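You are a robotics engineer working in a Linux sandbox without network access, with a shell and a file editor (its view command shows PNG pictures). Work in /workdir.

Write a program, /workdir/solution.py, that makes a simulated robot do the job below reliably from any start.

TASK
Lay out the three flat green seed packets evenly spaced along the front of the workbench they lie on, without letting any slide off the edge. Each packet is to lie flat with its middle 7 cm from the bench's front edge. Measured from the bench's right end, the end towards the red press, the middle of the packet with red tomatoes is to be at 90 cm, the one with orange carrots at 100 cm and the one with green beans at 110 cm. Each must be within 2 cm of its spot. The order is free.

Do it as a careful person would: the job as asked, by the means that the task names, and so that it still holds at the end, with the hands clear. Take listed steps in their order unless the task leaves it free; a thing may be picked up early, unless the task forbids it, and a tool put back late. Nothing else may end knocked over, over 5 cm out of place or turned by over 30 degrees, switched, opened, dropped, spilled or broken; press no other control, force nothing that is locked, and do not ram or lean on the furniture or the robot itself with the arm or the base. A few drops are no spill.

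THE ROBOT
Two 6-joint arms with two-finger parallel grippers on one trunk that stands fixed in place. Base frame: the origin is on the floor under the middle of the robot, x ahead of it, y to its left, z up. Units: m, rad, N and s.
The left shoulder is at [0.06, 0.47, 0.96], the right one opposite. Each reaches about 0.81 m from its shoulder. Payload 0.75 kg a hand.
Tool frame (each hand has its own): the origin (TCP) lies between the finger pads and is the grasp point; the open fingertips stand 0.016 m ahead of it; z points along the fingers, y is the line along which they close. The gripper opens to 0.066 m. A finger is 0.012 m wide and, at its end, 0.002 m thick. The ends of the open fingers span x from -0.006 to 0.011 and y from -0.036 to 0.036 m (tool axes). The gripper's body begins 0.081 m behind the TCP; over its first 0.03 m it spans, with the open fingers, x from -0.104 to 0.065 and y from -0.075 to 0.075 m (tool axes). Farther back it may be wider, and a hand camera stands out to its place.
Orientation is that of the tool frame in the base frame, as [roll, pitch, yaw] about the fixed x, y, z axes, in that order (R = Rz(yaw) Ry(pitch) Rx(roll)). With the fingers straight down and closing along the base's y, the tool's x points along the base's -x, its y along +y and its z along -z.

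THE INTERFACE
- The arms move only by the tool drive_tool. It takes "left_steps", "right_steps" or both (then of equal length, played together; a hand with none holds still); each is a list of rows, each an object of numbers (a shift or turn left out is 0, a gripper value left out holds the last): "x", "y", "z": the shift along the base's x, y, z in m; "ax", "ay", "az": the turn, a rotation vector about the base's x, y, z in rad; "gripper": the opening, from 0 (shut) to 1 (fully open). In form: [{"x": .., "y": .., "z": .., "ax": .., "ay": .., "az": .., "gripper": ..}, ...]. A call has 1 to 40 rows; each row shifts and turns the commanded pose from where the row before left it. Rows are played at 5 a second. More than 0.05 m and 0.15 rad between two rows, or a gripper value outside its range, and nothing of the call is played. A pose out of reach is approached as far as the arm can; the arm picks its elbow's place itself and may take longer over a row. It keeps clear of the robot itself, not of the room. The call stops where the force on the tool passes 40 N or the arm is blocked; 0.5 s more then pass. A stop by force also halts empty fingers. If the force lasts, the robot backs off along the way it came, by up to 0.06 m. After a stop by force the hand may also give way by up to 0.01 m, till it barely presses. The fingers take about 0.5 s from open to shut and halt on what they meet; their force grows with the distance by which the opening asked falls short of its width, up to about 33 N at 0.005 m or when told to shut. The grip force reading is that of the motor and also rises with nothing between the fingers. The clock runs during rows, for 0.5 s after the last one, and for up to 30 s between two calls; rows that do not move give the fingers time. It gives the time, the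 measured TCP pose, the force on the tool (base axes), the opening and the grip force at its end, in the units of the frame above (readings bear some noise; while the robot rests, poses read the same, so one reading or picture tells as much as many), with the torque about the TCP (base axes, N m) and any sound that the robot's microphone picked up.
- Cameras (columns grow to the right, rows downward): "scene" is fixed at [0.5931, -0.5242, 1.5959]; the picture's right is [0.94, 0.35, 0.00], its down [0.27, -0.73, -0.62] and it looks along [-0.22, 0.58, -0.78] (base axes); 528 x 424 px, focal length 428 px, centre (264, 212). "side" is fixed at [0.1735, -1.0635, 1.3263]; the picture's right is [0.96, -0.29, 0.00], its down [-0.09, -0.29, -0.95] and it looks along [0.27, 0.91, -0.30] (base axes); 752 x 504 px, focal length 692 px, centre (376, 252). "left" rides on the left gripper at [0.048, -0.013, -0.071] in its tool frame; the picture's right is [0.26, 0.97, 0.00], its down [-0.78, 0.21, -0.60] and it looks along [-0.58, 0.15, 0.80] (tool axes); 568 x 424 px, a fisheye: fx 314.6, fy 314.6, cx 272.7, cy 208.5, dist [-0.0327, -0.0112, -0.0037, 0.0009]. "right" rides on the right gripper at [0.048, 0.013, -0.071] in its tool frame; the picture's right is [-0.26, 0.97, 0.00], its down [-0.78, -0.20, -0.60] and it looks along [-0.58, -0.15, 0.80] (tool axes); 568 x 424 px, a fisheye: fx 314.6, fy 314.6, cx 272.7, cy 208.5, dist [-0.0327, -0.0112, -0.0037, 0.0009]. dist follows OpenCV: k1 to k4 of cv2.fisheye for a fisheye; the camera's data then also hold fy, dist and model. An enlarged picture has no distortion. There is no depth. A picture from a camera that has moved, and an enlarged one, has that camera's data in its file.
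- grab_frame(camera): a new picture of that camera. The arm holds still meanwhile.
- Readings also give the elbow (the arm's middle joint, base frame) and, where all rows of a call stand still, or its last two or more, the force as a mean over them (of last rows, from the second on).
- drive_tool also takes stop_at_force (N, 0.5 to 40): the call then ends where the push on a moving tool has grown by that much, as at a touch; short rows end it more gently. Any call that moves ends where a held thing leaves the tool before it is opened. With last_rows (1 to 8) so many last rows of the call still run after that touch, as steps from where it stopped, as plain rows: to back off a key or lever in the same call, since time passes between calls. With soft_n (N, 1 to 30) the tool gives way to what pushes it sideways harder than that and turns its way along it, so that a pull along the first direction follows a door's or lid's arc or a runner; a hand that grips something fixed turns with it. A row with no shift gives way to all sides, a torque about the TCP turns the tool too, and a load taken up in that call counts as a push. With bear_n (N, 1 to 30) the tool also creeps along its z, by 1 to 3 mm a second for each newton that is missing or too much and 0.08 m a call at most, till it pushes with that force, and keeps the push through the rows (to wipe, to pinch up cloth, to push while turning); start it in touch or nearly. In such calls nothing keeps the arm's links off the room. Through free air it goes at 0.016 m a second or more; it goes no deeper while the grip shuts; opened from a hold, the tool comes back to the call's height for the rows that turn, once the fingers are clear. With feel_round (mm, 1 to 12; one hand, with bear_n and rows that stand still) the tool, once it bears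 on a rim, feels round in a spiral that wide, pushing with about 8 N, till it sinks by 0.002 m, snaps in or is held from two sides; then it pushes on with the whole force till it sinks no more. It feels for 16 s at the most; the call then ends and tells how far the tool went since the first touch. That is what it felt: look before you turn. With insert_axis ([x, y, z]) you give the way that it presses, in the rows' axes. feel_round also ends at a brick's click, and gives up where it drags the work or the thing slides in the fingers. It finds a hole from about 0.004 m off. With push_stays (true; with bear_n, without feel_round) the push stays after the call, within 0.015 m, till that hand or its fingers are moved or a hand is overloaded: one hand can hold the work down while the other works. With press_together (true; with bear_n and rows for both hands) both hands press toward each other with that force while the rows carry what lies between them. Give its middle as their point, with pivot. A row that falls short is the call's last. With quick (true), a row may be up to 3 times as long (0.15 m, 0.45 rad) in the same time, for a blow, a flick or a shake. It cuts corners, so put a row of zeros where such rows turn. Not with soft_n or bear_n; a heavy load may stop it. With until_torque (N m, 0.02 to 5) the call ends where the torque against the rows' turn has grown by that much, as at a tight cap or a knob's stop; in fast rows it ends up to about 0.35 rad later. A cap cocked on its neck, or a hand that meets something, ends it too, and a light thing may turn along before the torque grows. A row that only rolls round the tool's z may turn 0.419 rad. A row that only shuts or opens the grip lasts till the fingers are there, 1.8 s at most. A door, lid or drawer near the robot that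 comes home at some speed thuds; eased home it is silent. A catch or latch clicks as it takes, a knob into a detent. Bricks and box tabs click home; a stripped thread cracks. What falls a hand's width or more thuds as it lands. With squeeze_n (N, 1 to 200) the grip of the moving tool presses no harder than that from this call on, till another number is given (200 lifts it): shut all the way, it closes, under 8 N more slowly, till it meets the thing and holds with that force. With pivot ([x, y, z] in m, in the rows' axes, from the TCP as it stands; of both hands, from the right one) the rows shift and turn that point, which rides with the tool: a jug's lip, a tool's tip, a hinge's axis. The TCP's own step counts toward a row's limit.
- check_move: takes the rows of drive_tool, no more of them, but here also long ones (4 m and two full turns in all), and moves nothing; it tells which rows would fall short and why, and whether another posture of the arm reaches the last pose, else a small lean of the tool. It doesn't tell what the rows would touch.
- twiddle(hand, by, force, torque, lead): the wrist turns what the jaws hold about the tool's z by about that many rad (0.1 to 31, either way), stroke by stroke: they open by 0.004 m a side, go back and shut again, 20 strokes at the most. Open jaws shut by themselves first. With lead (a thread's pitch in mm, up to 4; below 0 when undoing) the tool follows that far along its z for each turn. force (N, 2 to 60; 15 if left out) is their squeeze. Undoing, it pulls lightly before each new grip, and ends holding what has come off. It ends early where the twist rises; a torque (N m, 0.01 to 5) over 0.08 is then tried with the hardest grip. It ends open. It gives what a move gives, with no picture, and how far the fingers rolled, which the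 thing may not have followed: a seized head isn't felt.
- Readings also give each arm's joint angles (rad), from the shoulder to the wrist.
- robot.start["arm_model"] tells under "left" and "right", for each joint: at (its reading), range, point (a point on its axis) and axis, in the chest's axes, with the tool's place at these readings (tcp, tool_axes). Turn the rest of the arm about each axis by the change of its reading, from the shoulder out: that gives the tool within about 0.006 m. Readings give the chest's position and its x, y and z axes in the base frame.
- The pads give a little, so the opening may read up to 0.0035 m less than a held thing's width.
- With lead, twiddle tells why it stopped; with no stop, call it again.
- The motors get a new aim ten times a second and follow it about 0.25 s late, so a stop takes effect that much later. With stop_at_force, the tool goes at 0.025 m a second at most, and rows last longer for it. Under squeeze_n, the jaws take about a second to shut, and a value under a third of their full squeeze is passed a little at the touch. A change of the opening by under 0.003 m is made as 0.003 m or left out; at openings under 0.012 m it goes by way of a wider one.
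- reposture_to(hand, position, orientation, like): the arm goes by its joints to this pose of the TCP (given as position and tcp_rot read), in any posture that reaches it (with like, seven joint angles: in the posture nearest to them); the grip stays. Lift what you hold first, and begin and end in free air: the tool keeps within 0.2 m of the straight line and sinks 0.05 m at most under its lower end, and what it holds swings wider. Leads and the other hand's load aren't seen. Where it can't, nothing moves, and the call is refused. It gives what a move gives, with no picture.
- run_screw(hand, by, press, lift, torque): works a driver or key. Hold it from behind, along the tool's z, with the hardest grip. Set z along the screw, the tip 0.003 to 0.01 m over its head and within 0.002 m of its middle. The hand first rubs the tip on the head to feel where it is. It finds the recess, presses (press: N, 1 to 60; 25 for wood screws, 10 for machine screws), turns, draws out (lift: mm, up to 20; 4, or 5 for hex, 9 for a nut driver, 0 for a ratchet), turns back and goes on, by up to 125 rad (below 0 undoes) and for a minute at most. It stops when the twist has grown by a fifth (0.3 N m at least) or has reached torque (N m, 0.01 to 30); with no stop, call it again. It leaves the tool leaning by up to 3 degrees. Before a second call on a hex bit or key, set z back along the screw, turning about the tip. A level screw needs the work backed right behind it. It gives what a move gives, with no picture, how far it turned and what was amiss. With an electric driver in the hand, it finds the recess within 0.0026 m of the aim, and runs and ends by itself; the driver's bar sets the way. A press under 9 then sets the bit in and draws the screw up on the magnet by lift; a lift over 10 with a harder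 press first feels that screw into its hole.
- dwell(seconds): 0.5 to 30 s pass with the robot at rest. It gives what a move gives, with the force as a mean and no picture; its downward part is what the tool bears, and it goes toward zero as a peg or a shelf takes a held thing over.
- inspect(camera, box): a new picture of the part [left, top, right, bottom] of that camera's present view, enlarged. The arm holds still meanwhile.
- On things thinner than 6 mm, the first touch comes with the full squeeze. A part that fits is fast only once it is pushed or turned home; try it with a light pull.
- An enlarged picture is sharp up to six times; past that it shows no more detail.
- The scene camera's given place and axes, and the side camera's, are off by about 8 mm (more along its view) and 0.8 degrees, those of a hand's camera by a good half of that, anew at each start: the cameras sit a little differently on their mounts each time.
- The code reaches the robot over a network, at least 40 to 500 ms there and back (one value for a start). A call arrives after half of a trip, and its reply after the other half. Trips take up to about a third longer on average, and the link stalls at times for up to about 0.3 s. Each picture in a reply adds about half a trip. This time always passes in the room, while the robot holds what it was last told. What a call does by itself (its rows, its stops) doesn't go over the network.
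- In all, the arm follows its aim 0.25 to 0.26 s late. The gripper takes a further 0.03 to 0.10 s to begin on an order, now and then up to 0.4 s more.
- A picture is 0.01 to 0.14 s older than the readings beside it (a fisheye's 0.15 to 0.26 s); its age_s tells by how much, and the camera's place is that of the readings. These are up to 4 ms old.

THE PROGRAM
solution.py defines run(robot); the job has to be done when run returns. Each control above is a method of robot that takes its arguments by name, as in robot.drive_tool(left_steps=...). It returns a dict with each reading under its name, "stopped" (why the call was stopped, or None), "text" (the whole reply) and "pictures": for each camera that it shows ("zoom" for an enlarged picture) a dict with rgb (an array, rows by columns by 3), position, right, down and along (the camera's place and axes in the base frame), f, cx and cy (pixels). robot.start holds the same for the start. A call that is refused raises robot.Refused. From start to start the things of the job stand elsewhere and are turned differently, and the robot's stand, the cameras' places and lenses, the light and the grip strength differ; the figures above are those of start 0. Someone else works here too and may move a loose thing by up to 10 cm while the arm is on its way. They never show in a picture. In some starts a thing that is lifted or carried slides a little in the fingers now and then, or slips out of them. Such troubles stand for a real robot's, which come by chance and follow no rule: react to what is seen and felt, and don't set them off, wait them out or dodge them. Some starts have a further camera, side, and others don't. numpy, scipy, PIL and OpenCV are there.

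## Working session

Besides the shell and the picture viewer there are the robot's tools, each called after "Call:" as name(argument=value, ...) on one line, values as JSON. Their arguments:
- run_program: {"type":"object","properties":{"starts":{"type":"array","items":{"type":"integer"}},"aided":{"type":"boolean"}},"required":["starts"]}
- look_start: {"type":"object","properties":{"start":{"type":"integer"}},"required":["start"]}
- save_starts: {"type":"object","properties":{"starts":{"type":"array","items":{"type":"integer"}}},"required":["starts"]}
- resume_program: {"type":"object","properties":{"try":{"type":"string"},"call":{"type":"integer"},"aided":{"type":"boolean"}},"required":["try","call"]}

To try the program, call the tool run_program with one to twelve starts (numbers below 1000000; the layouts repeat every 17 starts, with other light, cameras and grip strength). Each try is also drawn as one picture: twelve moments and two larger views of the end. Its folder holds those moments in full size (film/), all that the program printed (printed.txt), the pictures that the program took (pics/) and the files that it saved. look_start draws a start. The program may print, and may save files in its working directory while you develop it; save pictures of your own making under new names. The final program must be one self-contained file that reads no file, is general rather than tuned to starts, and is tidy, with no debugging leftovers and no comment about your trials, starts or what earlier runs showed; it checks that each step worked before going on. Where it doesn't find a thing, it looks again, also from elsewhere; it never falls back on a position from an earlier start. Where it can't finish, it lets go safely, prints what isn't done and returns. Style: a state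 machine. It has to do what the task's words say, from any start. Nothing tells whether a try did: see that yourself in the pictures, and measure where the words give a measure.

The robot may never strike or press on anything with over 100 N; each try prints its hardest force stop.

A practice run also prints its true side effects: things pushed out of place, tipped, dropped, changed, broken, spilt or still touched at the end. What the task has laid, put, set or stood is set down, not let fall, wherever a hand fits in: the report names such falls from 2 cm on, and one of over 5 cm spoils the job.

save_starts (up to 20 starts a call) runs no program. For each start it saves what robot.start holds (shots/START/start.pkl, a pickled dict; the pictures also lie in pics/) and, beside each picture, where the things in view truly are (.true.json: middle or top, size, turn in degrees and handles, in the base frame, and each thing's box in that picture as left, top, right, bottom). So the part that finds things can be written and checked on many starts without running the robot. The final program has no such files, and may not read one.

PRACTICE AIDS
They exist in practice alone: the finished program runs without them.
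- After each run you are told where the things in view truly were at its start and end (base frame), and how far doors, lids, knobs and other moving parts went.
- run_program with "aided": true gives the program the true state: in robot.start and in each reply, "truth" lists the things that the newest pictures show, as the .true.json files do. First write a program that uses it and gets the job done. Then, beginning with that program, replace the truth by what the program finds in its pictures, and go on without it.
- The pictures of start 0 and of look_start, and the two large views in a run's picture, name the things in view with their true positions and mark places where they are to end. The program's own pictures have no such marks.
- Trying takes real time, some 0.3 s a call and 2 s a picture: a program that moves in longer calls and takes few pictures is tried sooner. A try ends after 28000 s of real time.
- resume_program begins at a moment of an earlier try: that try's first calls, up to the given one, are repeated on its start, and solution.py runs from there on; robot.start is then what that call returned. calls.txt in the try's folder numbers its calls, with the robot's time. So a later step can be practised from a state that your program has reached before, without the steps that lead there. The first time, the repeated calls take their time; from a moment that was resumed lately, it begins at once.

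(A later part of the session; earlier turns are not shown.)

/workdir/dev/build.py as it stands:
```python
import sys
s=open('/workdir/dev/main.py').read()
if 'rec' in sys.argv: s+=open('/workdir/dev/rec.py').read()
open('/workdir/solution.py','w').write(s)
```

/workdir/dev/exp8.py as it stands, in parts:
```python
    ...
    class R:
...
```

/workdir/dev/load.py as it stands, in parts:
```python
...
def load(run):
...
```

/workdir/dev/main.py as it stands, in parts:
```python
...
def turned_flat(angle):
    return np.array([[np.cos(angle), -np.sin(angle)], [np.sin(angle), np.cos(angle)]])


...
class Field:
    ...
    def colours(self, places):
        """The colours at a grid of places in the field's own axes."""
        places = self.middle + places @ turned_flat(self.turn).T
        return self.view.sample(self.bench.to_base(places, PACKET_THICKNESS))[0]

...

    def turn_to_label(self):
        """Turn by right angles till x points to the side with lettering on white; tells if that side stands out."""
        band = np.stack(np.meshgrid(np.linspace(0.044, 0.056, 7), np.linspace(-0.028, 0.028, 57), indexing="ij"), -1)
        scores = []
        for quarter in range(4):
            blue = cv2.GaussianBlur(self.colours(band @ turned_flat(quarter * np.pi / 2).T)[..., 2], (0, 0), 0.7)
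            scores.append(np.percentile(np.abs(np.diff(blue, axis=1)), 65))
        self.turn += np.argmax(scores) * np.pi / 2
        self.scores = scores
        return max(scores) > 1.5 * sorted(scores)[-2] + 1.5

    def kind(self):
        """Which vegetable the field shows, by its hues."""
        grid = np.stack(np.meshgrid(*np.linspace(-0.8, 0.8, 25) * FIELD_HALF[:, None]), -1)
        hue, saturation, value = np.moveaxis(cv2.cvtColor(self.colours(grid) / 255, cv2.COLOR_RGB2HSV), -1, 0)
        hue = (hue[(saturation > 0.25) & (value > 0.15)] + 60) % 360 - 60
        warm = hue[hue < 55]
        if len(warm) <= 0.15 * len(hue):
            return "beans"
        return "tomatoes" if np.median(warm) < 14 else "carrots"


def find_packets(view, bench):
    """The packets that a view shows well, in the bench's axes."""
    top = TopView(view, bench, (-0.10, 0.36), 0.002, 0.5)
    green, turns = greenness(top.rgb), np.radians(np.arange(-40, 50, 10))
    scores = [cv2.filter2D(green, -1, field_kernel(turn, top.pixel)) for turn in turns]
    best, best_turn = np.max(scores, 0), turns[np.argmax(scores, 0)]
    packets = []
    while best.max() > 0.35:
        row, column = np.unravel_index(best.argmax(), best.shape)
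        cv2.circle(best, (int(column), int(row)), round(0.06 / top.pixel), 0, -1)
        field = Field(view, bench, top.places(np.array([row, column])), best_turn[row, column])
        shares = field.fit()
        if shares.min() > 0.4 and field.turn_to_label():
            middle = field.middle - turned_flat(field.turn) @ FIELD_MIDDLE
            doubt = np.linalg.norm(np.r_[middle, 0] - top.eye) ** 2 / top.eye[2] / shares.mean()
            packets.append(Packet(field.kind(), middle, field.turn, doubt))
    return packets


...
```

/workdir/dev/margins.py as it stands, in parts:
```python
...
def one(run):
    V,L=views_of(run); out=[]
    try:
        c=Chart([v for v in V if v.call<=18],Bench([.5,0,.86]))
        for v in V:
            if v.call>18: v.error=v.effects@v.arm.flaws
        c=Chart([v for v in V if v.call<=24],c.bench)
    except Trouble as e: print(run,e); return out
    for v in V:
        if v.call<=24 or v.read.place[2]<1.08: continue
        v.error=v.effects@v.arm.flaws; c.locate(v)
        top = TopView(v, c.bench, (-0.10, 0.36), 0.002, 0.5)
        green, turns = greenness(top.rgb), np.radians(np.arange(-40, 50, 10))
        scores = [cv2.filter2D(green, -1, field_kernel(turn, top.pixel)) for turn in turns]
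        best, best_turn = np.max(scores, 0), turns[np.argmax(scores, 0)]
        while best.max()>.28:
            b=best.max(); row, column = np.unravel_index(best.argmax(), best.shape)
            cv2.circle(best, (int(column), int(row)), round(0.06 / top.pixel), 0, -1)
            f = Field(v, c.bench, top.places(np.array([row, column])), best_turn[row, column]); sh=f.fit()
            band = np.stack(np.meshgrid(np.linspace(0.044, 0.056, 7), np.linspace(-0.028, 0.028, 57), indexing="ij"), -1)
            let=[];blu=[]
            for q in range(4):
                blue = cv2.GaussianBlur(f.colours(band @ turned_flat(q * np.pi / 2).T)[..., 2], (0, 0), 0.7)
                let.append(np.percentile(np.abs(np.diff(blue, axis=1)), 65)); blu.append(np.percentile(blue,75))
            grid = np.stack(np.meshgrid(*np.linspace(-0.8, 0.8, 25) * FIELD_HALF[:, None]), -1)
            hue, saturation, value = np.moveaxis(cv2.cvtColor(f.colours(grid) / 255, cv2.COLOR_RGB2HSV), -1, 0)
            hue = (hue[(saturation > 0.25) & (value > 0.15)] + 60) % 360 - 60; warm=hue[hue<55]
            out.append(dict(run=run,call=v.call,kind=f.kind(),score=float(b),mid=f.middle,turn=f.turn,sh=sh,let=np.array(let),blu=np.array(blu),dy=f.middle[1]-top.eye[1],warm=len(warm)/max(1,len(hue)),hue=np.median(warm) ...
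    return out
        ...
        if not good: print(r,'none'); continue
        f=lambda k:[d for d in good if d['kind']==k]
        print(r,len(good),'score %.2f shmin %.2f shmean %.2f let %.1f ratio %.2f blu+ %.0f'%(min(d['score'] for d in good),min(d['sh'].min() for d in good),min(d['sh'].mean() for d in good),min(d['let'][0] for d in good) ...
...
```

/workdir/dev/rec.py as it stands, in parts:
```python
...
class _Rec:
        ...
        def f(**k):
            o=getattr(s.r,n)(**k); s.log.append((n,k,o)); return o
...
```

```bash
cd /workdir && python3 - <<'E'
p='/workdir/dev/margins.py'; s=open(p).read()
s=s.replace("let=[];blu=[]","let=[];blu=[]; wide=np.stack(np.meshgrid(np.linspace(0.040, 0.074, 35), np.linspace(-0.036, 0.036, 73), indexing='ij'), -1); W=np.array([f.colours(wide @ turned_flat(q*np.pi/2).T) for q in range(4)]).astype(np.uint8)")
s=s.replace("out.append(dict(run=run,","out.append(dict(W=W,run=run,")
s=s.replace("f=lambda k:[d for d in good if d['kind']==k]","f=lambda k:[d for d in R if d['kind']==k and d['sh'].mean()>.5]")
open(p,'w').write(s)
E
rm /tmp/margins.pkl; OMP_NUM_THREADS=1 python3 dev/margins.py runs/009_start{1,5,10} runs/013_* runs/014_* runs/015_start2 runs/016_* | tail -4; python3 - <<'E'
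import pickle,numpy as np,cv2
M=pickle.load(open('/tmp/margins.pkl','rb')); R=[d for r in M.values() for d in r if d['sh'].mean()>.5 and abs(d['turn'])<.7]
R.sort(key=lambda d:d['let'][0]/(1.5*d['let'][1:].max()+1.5))
T=[]
for d in R[:10]+R[10:200:14]:
    im=cv2.resize(np.hstack([np.pad(w,((0,2),(0,2),(0,0))) for w in d['W']])[...,::-1],None,fx=2,fy=2); im=np.ascontiguousarray(im)
    cv2.putText(im,f"{d['run'][4:]} dy{d['dy']:.2f} {np.round(d['let'],1)}",(155,66),0,.45,(255,0,0),1); T.append(im)
T=T[:24]
cv2.imwrite('/tmp/s.png',np.hstack([np.vstack(T[:12]),np.vstack(T[12:])]))
E
```

```text
014_start30 14 score 0.69 shmin 0.72 shmean 0.88 let 6.2 ratio 1.53 blu+ 9 hueT 6 hueC 30 warm 0.67 warmB 0.00 | false 4 0.31
015_start2 10 score 0.63 shmin 0.72 shmean 0.86 let 8.6 ratio 0.90 blu+ 1 hueT 14 hueC 33 warm 0.64 warmB 0.00 | false 4 0.29
016_start5 28 score 0.67 shmin 0.72 shmean 0.89 let 4.6 ratio 1.12 blu+ 20 hueT 7 hueC 28 warm 0.65 warmB 0.00 | false 10 0.31
016_start7 26 score 0.48 shmin 0.00 shmean 0.51 let 0.2 ratio 0.06 blu+ -115 hueT 9 hueC 16 warm 0.68 warmB 0.00 | false 7 0.31
```

View /tmp/s.png

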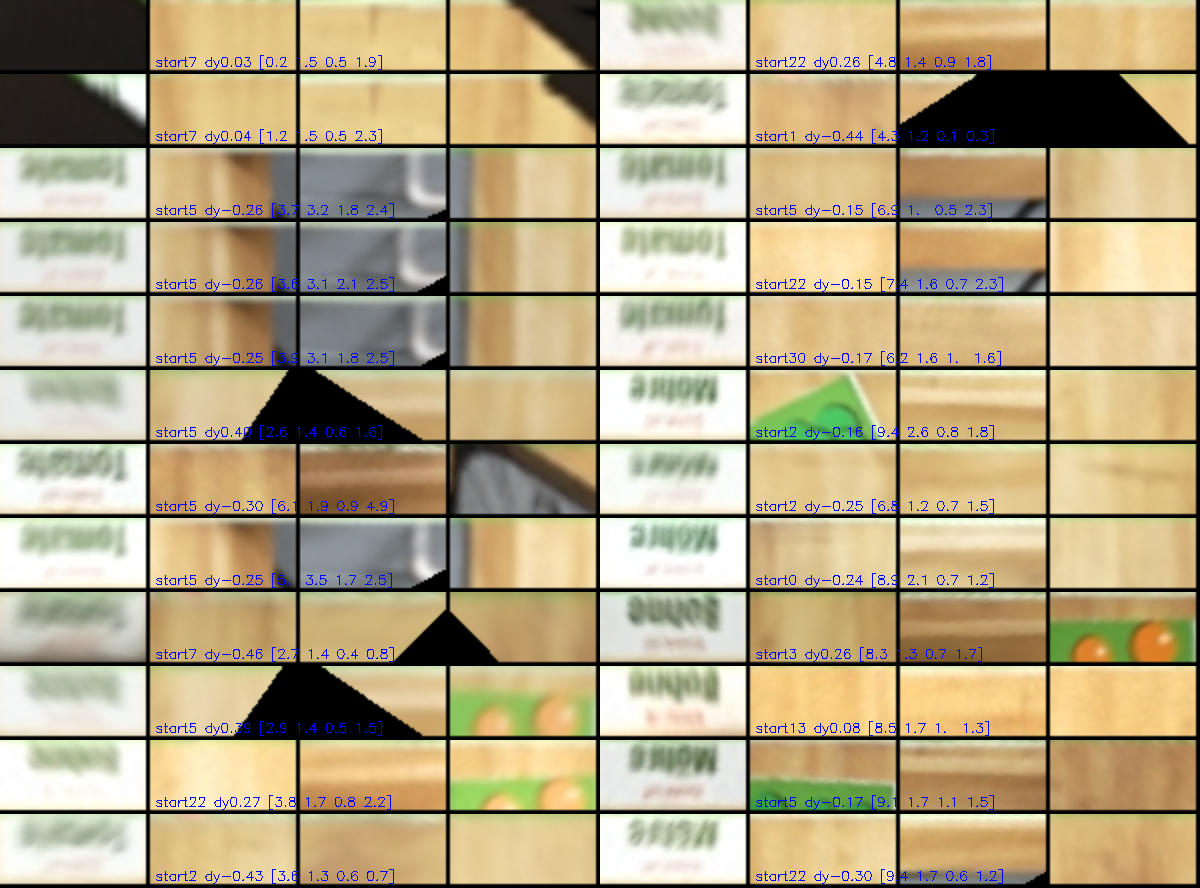

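```bash
cd /workdir && python3 - <<'E'
p='/workdir/dev/margins.py'; s=open(p).read()
s=s.replace("out.append(dict(W=W,","out.append(dict(G=f.colours(grid),W=W,")
open(p,'w').write(s)
E
rm /tmp/margins.pkl; OMP_NUM_THREADS=1 python3 dev/margins.py runs/009_start{1,5,10} runs/013_* runs/014_* runs/015_start2 runs/016_* >/dev/null; cat > /tmp/e.py <<'E'
import pickle,numpy as np,cv2
np.set_printoptions(precision=1,suppress=True,linewidth=200)
M=pickle.load(open('/tmp/margins.pkl','rb')); R=[d for r in M.values() for d in r if d['sh'].mean()>.5 and abs(d['turn'])<.7]
for d in R:
    W=d['W'][:,4:31,8:65].astype(float); d['w']=np.percentile(2*W.min(-1)-W.max(-1),60,axis=(1,2))
    h,s,v=np.moveaxis(cv2.cvtColor(d['G']/255,cv2.COLOR_RGB2HSV),-1,0); h=(h[(s>.25)&(v>.15)]+60)%360-60; w=h[h<55]
    d['hp']=np.percentile(w,[10,20,50]) if len(w)>.15*len(h) else None
R.sort(key=lambda d:d['w'][0]-d['w'][1:].max())
for d in R[:14]: print(d['run'],d['call'],d['kind'],round(d['dy'],2),d['w'],d['let'],d['sh'])
print(len(R),np.percentile([d['w'][0]-d['w'][1:].max() for d in R],[5,25,50]),np.percentile([d['w'][0] for d in R],[1,2,5,25,50]))
Q=sorted([d for d in R if d['hp'] is not None],key=lambda d:d['hp'][1])
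i=sum(d['hp'][1]<14 for d in Q)
for d in Q[i-5:i+5]: print(d['run'],d['call'],d['kind'],d['mid']*100,round(d['dy'],2),d['hp'],round(d['warm'],2))
print('beans warm',max(d['warm'] for d in R if d['hp'] is None))
E
python3 /tmp/e.py
```

```text
016_start7 49 carrots 0.04 [17. 38. 57. 25.] [1.2 1.5 0.5 2.3] [0.4 1.  0.8 0.7]
016_start7 28 carrots 0.03 [17. 38. 54. 19.] [0.2 1.5 0.5 1.9] [0.  1.  0.7 0.4]
016_start5 28 tomatoes -0.26 [204.  40. 116.  79.] [3.6 3.1 2.1 2.5] [0.8 1.  0.7 0.9]
016_start5 63 carrots 0.09 [209.  77. 120.  82.] [6.5 2.1 0.6 2. ] [1.  1.  0.7 1. ]
016_start5 63 tomatoes -0.13 [193.  16. 104.  39.] [8.2 2.6 0.5 2.2] [0.9 1.  0.8 0.9]
016_start7 26 beans 0.01 [130.8  24.   40.   22. ] [12.6  1.1  0.5  1.4] [0.7 1.  1.  1. ]
016_start5 85 tomatoes -0.26 [210.  40. 119.  88.] [3.7 3.2 1.8 2.4] [0.8 1.  0.7 0.8]
016_start5 89 tomatoes -0.12 [198.  20. 107.  37.] [8.2 2.6 0.5 2. ] [0.9 1.  0.8 0.9]
016_start5 111 tomatoes -0.25 [203.  33. 112.  75.] [3.9 3.1 1.8 2.5] [0.8 1.  0.7 0.9]
016_start5 115 tomatoes -0.13 [204.  18. 110.  42.] [8.8 2.6 0.5 2.1] [1.  1.  0.8 0.9]
016_start5 32 carrots 0.1 [227.  86. 132.  94.] [7.6 2.2 0.6 2.1] [1.  1.  0.8 1. ]
016_start5 32 tomatoes -0.12 [212.  22. 114.  40.] [9.1 3.  0.5 2.1] [0.9 1.  0.8 0.9]
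016_start5 138 tomatoes -0.3 [213.8  20.    2.  113. ] [6.1 1.9 0.9 4.9] [0.9 1.  0.7 0.6]
016_start5 59 tomatoes -0.25 [230.  40. 127.  86.] [5.  3.5 1.7 2.5] [0.8 1.  0.7 0.9]
335 [109.6 137.  156. ] [160.4 177.  185.  202.9 214. ]
015_start2 26 tomatoes [13.4 74. ] -0.43 [ 3.5  4.6 13. ] 0.76
013_start13 95 tomatoes [ 5.2 90.4] -0.27 [4.2 4.7 8.9] 0.75
015_start2 77 tomatoes [13.4 74. ] -0.43 [ 3.6  4.8 13.9] 0.76
015_start2 50 tomatoes [13.4 74. ] -0.42 [ 3.6  4.9 13.9] 0.76
016_start7 47 carrots [17.6 70. ] -0.46 [ 4.4  6.5 15.9] 0.8
016_start5 28 carrots [ 0.4 79.8] -0.04 [26.  26.7 28.1] 0.69
009_start5 26 carrots [ 4.3 86.4] -0.3 [26.6 27.3 29. ] 0.71
016_start5 59 carrots [ 0.5 79.8] -0.03 [26.7 27.3 29.4] 0.68
009_start5 76 carrots [ 5.1 99.8] -0.17 [27.4 27.9 28.9] 0.7
009_start5 51 carrots [ 4.3 86.3] -0.31 [27.2 28.  29.6] 0.7
beans warm 0.0
```

```bash
cd /workdir && python3 - <<'E'
p='/workdir/dev/main.py'; s=open(p).read()
def rep(a,b):
    global s
    assert s.count(a)==1,a
    s=s.replace(a,b)
def between(a,b,new):
    global s
    i=s.index(a); j=s.index(b,i); s=s[:i]+new+s[j:]
between('    def turn_to_label','    def kind','''    def turn_to_label(self):
        """Turn by right angles till x points to the whitest side; tells if that side stands out."""
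        band = np.stack(np.meshgrid(np.linspace(0.044, 0.070, 14), np.linspace(-0.028, 0.028, 29)), -1)
        sides = np.array([self.colours(band @ turned_flat(quarter * np.pi / 2).T) for quarter in range(4)])
        whiteness = np.percentile(2 * sides.min(-1) - sides.max(-1), 60, axis=(1, 2))
        self.turn += whiteness.argmax() * np.pi / 2
        return whiteness.max() > np.sort(whiteness)[-2] + 40

''')
rep('"tomatoes" if np.median(warm) < 14 else','"tomatoes" if np.percentile(warm, 20) < 16 else')
rep("if shares.min() > 0.4 and field.turn_to_label():","if shares.mean() > 0.6 and shares.min() > 0.15 and field.turn_to_label():")
open(p,'w').write(s)
E
cat > dev/score.py <<'E'
# measures runs from the truth lines: python3 dev/score.py runs/017_*
import sys,re,os,glob,numpy as np
for r in sys.argv[1:]:
    print(r,os.listdir(r))
E
python3 dev/score.py runs/016_start5; cat runs/014_start3/printed.txt; python3 dev/build.py rec
```

```text
runs/016_start5 ['film', 'calls.txt', 'solution.py', 'trace.txt', 'printed.txt', 'pics', 'log.pkl', 'film.png']
Done: the packet with tomatoes is seen 3 mm from its spot.
Done: the packet with carrots is seen 5 mm from its spot.
Done: the packet with beans is seen 3 mm from its spot.
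```

Call:
run_program(starts=[104,106,108,109,110,111])

```text
start 104: the program ran to its end; ended at 170 s after 107 calls; force stops 0; side effects: none; picture: runs/017_start104/film.png
truly, at the start (base frame, m): seed packet middle [0.581, -0.009, 0.861], turned -90.0 degrees; machine bench top [0.55, 0.08, 0.86], turned -90.0 degrees; seed packet middle [0.562, -0.217, 0.861], turned -90.0 degrees; seed packet middle [0.526, 0.337, 0.861], turned -90.0 degrees; wire wheel shield middle [0.617, 0.25, 1.105], turned to -0.0 degrees (shut 0.0, open 80.0); disc sander power switch middle [0.723, -0.23, 0.889], turned to -9.0 degrees (shut -9.0, open 9.0); bench grinder stop button middle [0.648, 0.37, 0.91], slid to -0.0 (shut 0.0, open 0.003); wire wheel middle [0.73, 0.25, 1.01], turned to 0.0 degrees (shut 0.0, open 360.0); sanding disc middle [0.78, -0.14, 1.05], turned to 0.0 degrees (shut 0.0, open 360.0)
truly, at the end (base frame, m): seed packet middle [0.55, 0.084, 0.861], turned -90.0 degrees; machine bench top [0.55, 0.08, 0.86], turned -90.0 degrees; seed packet middle [0.55, -0.017, 0.861], turned -88.0 degrees; seed packet middle [0.549, 0.18, 0.861], turned -90.0 degrees; wire wheel shield middle [0.617, 0.25, 1.105], turned to -0.0 degrees (shut 0.0, open 80.0); bench grinder stop button middle [0.648, 0.37, 0.91], slid to -0.0 (shut 0.0, open 0.003); wire wheel middle [0.73, 0.25, 1.01], turned to 0.0 degrees (shut 0.0, open 360.0); bench grinder start button middle [0.648, 0.43, 0.91], slid to -0.0 (shut 0.0, open 0.003); sanding disc middle [0.78, -0.14, 1.05], turned to 0.0 degrees (shut 0.0, open 360.0); grinding wheel shield middle [0.662, 0.55, 1.159], turned to 80.0 degrees (shut 0.0, open 80.0)
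truly, parts that move: wire wheel shield turns from 0 (shut) to 80 (open) degrees: -0 at the start, -0 to -0 on the way, -0 at the end; disc sander power switch turns from -9 (shut) to 9 (open) degrees: -9 at the start, -9 to -9 on the way, -9 at the end; bench grinder stop button slides from 0 (shut) to 3 (open) mm: -0 at the start, -0 to -0 on the way, -0 at the end; wire wheel turns from 0 (shut) to 360 (open) degrees: 0 at the start, 0 to 0 on the way, 0 at the end; sanding disc turns from 0 (shut) to 360 (open) degrees: 0 at the start, 0 to 0 on the way, 0 at the end; grinding wheel shield turns from 0 (shut) to 80 (open) degrees: 80 at the start, 80 to 80 on the way, 80 at the end; bench grinder start button slides from 0 (shut) to 3 (open) mm: -0 at the start, -0 to -0 on the way, -0 at the end; nail slides from 0 (shut) to 23 (open) mm: 0 at the start, 0 to 0 on the way, 0 at the end
Trouble: the packet with beans no longer lies where it was seen.
Done: the packet with tomatoes is seen 3 mm from its spot.
Done: the packet with carrots is seen 4 mm from its spot.
Done: the packet with beans is seen 1 mm from its spot.

start 106: the program ran to its end; ended at 155 s after 100 calls; force stops 0; side effects: none; picture: runs/017_start106/film.png
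truly, at the start (base frame, m): seed packet middle [0.547, -0.142, 0.861], turned -90.0 degrees; machine bench top [0.55, -0.02, 0.86], turned -90.0 degrees; seed packet middle [0.563, -0.383, 0.861], turned -90.0 degrees; seed packet middle [0.531, 0.211, 0.861], turned -90.0 degrees; wire wheel shield middle [0.617, 0.15, 1.105], turned to -0.0 degrees (shut 0.0, open 80.0); disc sander power switch middle [0.723, -0.33, 0.889], turned to -9.0 degrees (shut -9.0, open 9.0); sanding disc middle [0.78, -0.24, 1.05], turned to 0.0 degrees (shut 0.0, open 360.0); bench grinder stop button middle [0.648, 0.27, 0.91], slid to -0.0 (shut 0.0, open 0.003)
truly, at the end (base frame, m): seed packet middle [0.551, -0.016, 0.861], turned -89.0 degrees; machine bench top [0.55, -0.02, 0.86], turned -90.0 degrees; seed packet middle [0.548, -0.116, 0.861], turned -88.0 degrees; seed packet middle [0.549, 0.078, 0.861], turned -90.0 degrees; wire wheel shield middle [0.617, 0.15, 1.105], turned to -0.0 degrees (shut 0.0, open 80.0); bench grinder stop button middle [0.648, 0.27, 0.91], slid to -0.0 (shut 0.0, open 0.003); wire wheel middle [0.73, 0.15, 1.01], turned to 0.0 degrees (shut 0.0, open 360.0); bench grinder start button middle [0.648, 0.33, 0.91], slid to -0.0 (shut 0.0, open 0.003); grinding wheel shield middle [0.662, 0.45, 1.159], turned to 80.0 degrees (shut 0.0, open 80.0)
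truly, parts that move: wire wheel shield turns from 0 (shut) to 80 (open) degrees: -0 at the start, -0 to -0 on the way, -0 at the end; disc sander power switch turns from -9 (shut) to 9 (open) degrees: -9 at the start, -9 to -9 on the way, -9 at the end; sanding disc turns from 0 (shut) to 360 (open) degrees: 0 at the start, 0 to 0 on the way, 0 at the end; bench grinder stop button slides from 0 (shut) to 3 (open) mm: -0 at the start, -0 to -0 on the way, -0 at the end; grinding wheel shield turns from 0 (shut) to 80 (open) degrees: 80 at the start, 80 to 80 on the way, 80 at the end; nail slides from 0 (shut) to 23 (open) mm: 0 at the start, 0 to 0 on the way, 0 at the end; bench grinder start button slides from 0 (shut) to 3 (open) mm: -0 at the start, -0 to -0 on the way, -0 at the end; grinding wheel turns from 0 (shut) to 360 (open) degrees: 0 at the start, 0 to 0 on the way, 0 at the end
Done: the packet with tomatoes is seen 4 mm from its spot.
Done: the packet with carrots is seen 5 mm from its spot.
Done: the packet with beans is seen 2 mm from its spot.

start 108: the program ran to its end; ended at 145 s after 103 calls; force stops 0; side effects: none; picture: runs/017_start108/film.png
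truly, at the start (base frame, m): seed packet middle [0.546, -0.011, 0.861], turned -90.0 degrees; machine bench top [0.55, 0.08, 0.86], turned -90.0 degrees; seed packet middle [0.532, -0.239, 0.861], turned -90.0 degrees; seed packet middle [0.572, 0.345, 0.861], turned -90.0 degrees; wire wheel shield middle [0.617, 0.25, 1.105], turned to -0.0 degrees (shut 0.0, open 80.0); disc sander power switch middle [0.722, -0.23, 0.889], turned to -9.0 degrees (shut -9.0, open 9.0); sanding disc middle [0.78, -0.14, 1.05], turned to 0.0 degrees (shut 0.0, open 360.0); bench grinder stop button middle [0.648, 0.37, 0.91], slid to -0.0 (shut 0.0, open 0.003); wire wheel middle [0.73, 0.25, 1.01], turned to 0.0 degrees (shut 0.0, open 360.0)
truly, at the end (base frame, m): seed packet middle [0.55, 0.086, 0.861], turned -89.0 degrees; machine bench top [0.55, 0.08, 0.86], turned -90.0 degrees; seed packet middle [0.546, -0.017, 0.861], turned -90.0 degrees; seed packet middle [0.551, 0.178, 0.861], turned -91.0 degrees; wire wheel shield middle [0.617, 0.25, 1.105], turned to -0.0 degrees (shut 0.0, open 80.0); bench grinder stop button middle [0.648, 0.37, 0.91], slid to -0.0 (shut 0.0, open 0.003); wire wheel middle [0.73, 0.25, 1.01], turned to 0.0 degrees (shut 0.0, open 360.0); bench grinder start button middle [0.648, 0.43, 0.91], slid to -0.0 (shut 0.0, open 0.003); grinding wheel shield middle [0.663, 0.55, 1.159], turned to 80.0 degrees (shut 0.0, open 80.0)
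truly, parts that move: wire wheel shield turns from 0 (shut) to 80 (open) degrees: -0 at the start, -0 to -0 on the way, -0 at the end; disc sander power switch turns from -9 (shut) to 9 (open) degrees: -9 at the start, -9 to -9 on the way, -9 at the end; sanding disc turns from 0 (shut) to 360 (open) degrees: 0 at the start, 0 to 0 on the way, 0 at the end; bench grinder stop button slides from 0 (shut) to 3 (open) mm: -0 at the start, -0 to -0 on the way, -0 at the end; wire wheel turns from 0 (shut) to 360 (open) degrees: 0 at the start, 0 to 0 on the way, 0 at the end; grinding wheel shield turns from 0 (shut) to 80 (open) degrees: 80 at the start, 80 to 80 on the way, 80 at the end; bench grinder start button slides from 0 (shut) to 3 (open) mm: -0 at the start, -0 to -0 on the way, -0 at the end; nail slides from 0 (shut) to 23 (open) mm: 0 at the start, 0 to 0 on the way, 0 at the end
Done: the packet with tomatoes is seen 5 mm from its spot.
Done: the packet with carrots is seen 6 mm from its spot.
Done: the packet with beans is seen 3 mm from its spot.

start 109: the program ran to its end; ended at 138 s after 95 calls; force stops 0; side effects: none; picture: runs/017_start109/film.png
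truly, at the start (base frame, m): seed packet middle [0.58, -0.167, 0.861], turned -90.0 degrees; machine bench top [0.55, -0.02, 0.86], turned -90.0 degrees; seed packet middle [0.554, -0.338, 0.861], turned -90.0 degrees; seed packet middle [0.557, 0.212, 0.861], turned -90.0 degrees; wire wheel shield middle [0.617, 0.15, 1.105], turned to -0.0 degrees (shut 0.0, open 80.0); bench grinder stop button middle [0.648, 0.27, 0.91], slid to -0.0 (shut 0.0, open 0.003)
truly, at the end (base frame, m): seed packet middle [0.549, -0.019, 0.861], turned -89.0 degrees; machine bench top [0.55, -0.02, 0.86], turned -90.0 degrees; seed packet middle [0.551, -0.119, 0.861], turned -90.0 degrees; seed packet middle [0.549, 0.074, 0.861], turned -91.0 degrees; wire wheel shield middle [0.617, 0.15, 1.105], turned to -0.0 degrees (shut 0.0, open 80.0); bench grinder stop button middle [0.648, 0.27, 0.91], slid to -0.0 (shut 0.0, open 0.003); wire wheel middle [0.73, 0.15, 1.01], turned to 0.0 degrees (shut 0.0, open 360.0); bench grinder start button middle [0.648, 0.33, 0.91], slid to -0.0 (shut 0.0, open 0.003); grinding wheel shield middle [0.662, 0.45, 1.159], turned to 80.0 degrees (shut 0.0, open 80.0); sanding disc middle [0.78, -0.24, 1.05], turned to 0.0 degrees (shut 0.0, open 360.0)
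truly, parts that move: wire wheel shield turns from 0 (shut) to 80 (open) degrees: -0 at the start, -0 to -0 on the way, -0 at the end; bench grinder stop button slides from 0 (shut) to 3 (open) mm: -0 at the start, -0 to -0 on the way, -0 at the end; grinding wheel shield turns from 0 (shut) to 80 (open) degrees: 80 at the start, 80 to 80 on the way, 80 at the end; nail slides from 0 (shut) to 23 (open) mm: 0 at the start, 0 to 0 on the way, 0 at the end; bench grinder start button slides from 0 (shut) to 3 (open) mm: -0 at the start, -0 to -0 on the way, -0 at the end; grinding wheel turns from 0 (shut) to 360 (open) degrees: 0 at the start, 0 to 0 on the way, 0 at the end; wire wheel turns from 0 (shut) to 360 (open) degrees: 0 at the start, 0 to 0 on the way, 0 at the end; sanding disc turns from 0 (shut) to 360 (open) degrees: 0 at the start, 0 to 0 on the way, 0 at the end
Done: the packet with tomatoes is seen 3 mm from its spot.
Done: the packet with carrots is seen 2 mm from its spot.
Done: the packet with beans is seen 4 mm from its spot.

start 110: the program ran to its end; ended at 209 s after 127 calls; force stops 0; side effects: none; picture: runs/017_start110/film.png
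truly, at the start (base frame, m): seed packet middle [0.532, -0.017, 0.861], turned -90.0 degrees; machine bench top [0.55, 0.08, 0.86], turned -90.0 degrees; seed packet middle [0.552, -0.188, 0.861], turned -90.0 degrees; seed packet middle [0.531, 0.348, 0.861], turned -90.0 degrees; wire wheel shield middle [0.617, 0.25, 1.105], turned to -0.0 degrees (shut 0.0, open 80.0); bench grinder stop button middle [0.648, 0.37, 0.91], slid to -0.0 (shut 0.0, open 0.003); wire wheel middle [0.73, 0.25, 1.01], turned to 0.0 degrees (shut 0.0, open 360.0); bench grinder start button middle [0.648, 0.43, 0.91], slid to -0.0 (shut 0.0, open 0.003)
truly, at the end (base frame, m): seed packet middle [0.548, 0.076, 0.861], turned -90.0 degrees; machine bench top [0.55, 0.08, 0.86], turned -90.0 degrees; seed packet middle [0.549, -0.018, 0.861], turned -89.0 degrees; seed packet middle [0.549, 0.177, 0.861], turned -90.0 degrees; wire wheel shield middle [0.617, 0.25, 1.105], turned to -0.0 degrees (shut 0.0, open 80.0); bench grinder stop button middle [0.648, 0.37, 0.91], slid to -0.0 (shut 0.0, open 0.003); wire wheel middle [0.73, 0.25, 1.01], turned to 0.0 degrees (shut 0.0, open 360.0); bench grinder start button middle [0.648, 0.43, 0.91], slid to -0.0 (shut 0.0, open 0.003); grinding wheel shield middle [0.663, 0.55, 1.159], turned to 80.0 degrees (shut 0.0, open 80.0); sanding disc middle [0.78, -0.14, 1.05], turned to 0.0 degrees (shut 0.0, open 360.0)
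truly, parts that move: wire wheel shield turns from 0 (shut) to 80 (open) degrees: -0 at the start, -0 to -0 on the way, -0 at the end; bench grinder stop button slides from 0 (shut) to 3 (open) mm: -0 at the start, -0 to -0 on the way, -0 at the end; wire wheel turns from 0 (shut) to 360 (open) degrees: 0 at the start, 0 to 0 on the way, 0 at the end; bench grinder start button slides from 0 (shut) to 3 (open) mm: -0 at the start, -0 to -0 on the way, -0 at the end; grinding wheel shield turns from 0 (shut) to 80 (open) degrees: 80 at the start, 80 to 80 on the way, 80 at the end; grinding wheel turns from 0 (shut) to 360 (open) degrees: 0 at the start, 0 to 0 on the way, 0 at the end; nail slides from 0 (shut) to 23 (open) mm: 0 at the start, 0 to 0 on the way, 0 at the end; sanding disc turns from 0 (shut) to 360 (open) degrees: 0 at the start, 0 to 0 on the way, 0 at the end
Done: the packet with tomatoes is seen 3 mm from its spot.
Done: the packet with carrots is seen 4 mm from its spot.
Done: the packet with beans is seen 2 mm from its spot.

start 111: the program ran to its end; ended at 139 s after 96 calls; force stops 0; side effects: none; picture: runs/017_start111/film.png
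truly, at the start (base frame, m): seed packet middle [0.54, -0.095, 0.861], turned -90.0 degrees; machine bench top [0.55, -0.02, 0.86], turned -90.0 degrees; seed packet middle [0.571, -0.262, 0.861], turned -90.0 degrees; seed packet middle [0.522, 0.224, 0.861], turned -90.0 degrees; wire wheel shield middle [0.617, 0.15, 1.105], turned to -0.0 degrees (shut 0.0, open 80.0); bench grinder stop button middle [0.648, 0.27, 0.91], slid to -0.0 (shut 0.0, open 0.003); wire wheel middle [0.73, 0.15, 1.01], turned to 0.0 degrees (shut 0.0, open 360.0); bench grinder start button middle [0.648, 0.33, 0.91], slid to -0.0 (shut 0.0, open 0.003); disc sander power switch middle [0.723, -0.33, 0.889], turned to -9.0 degrees (shut -9.0, open 9.0); sanding disc middle [0.78, -0.24, 1.05], turned to 0.0 degrees (shut 0.0, open 360.0)
truly, at the end (base frame, m): seed packet middle [0.55, -0.018, 0.861], turned -89.0 degrees; machine bench top [0.55, -0.02, 0.86], turned -90.0 degrees; seed packet middle [0.548, -0.117, 0.861], turned -88.0 degrees; seed packet middle [0.549, 0.078, 0.861], turned -90.0 degrees; wire wheel shield middle [0.617, 0.15, 1.105], turned to -0.0 degrees (shut 0.0, open 80.0); bench grinder stop button middle [0.648, 0.27, 0.91], slid to -0.0 (shut 0.0, open 0.003); wire wheel middle [0.73, 0.15, 1.01], turned to 0.0 degrees (shut 0.0, open 360.0); bench grinder start button middle [0.648, 0.33, 0.91], slid to -0.0 (shut 0.0, open 0.003); grinding wheel shield middle [0.662, 0.45, 1.159], turned to 80.0 degrees (shut 0.0, open 80.0)
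truly, parts that move: wire wheel shield turns from 0 (shut) to 80 (open) degrees: -0 at the start, -0 to -0 on the way, -0 at the end; bench grinder stop button slides from 0 (shut) to 3 (open) mm: -0 at the start, -0 to -0 on the way, -0 at the end; wire wheel turns from 0 (shut) to 360 (open) degrees: 0 at the start, 0 to 0 on the way, 0 at the end; bench grinder start button slides from 0 (shut) to 3 (open) mm: -0 at the start, -0 to -0 on the way, -0 at the end; disc sander power switch turns from -9 (shut) to 9 (open) degrees: -9 at the start, -9 to -9 on the way, -9 at the end; sanding disc turns from 0 (shut) to 360 (open) degrees: 0 at the start, 0 to 0 on the way, 0 at the end; grinding wheel shield turns from 0 (shut) to 80 (open) degrees: 80 at the start, 80 to 80 on the way, 80 at the end; grinding wheel turns from 0 (shut) to 360 (open) degrees: 0 at the start, 0 to 0 on the way, 0 at the end
Done: the packet with tomatoes is seen 3 mm from its spot.
Done: the packet with carrots is seen 3 mm from its spot.
Done: the packet with beans is seen 2 mm from its spot.
```

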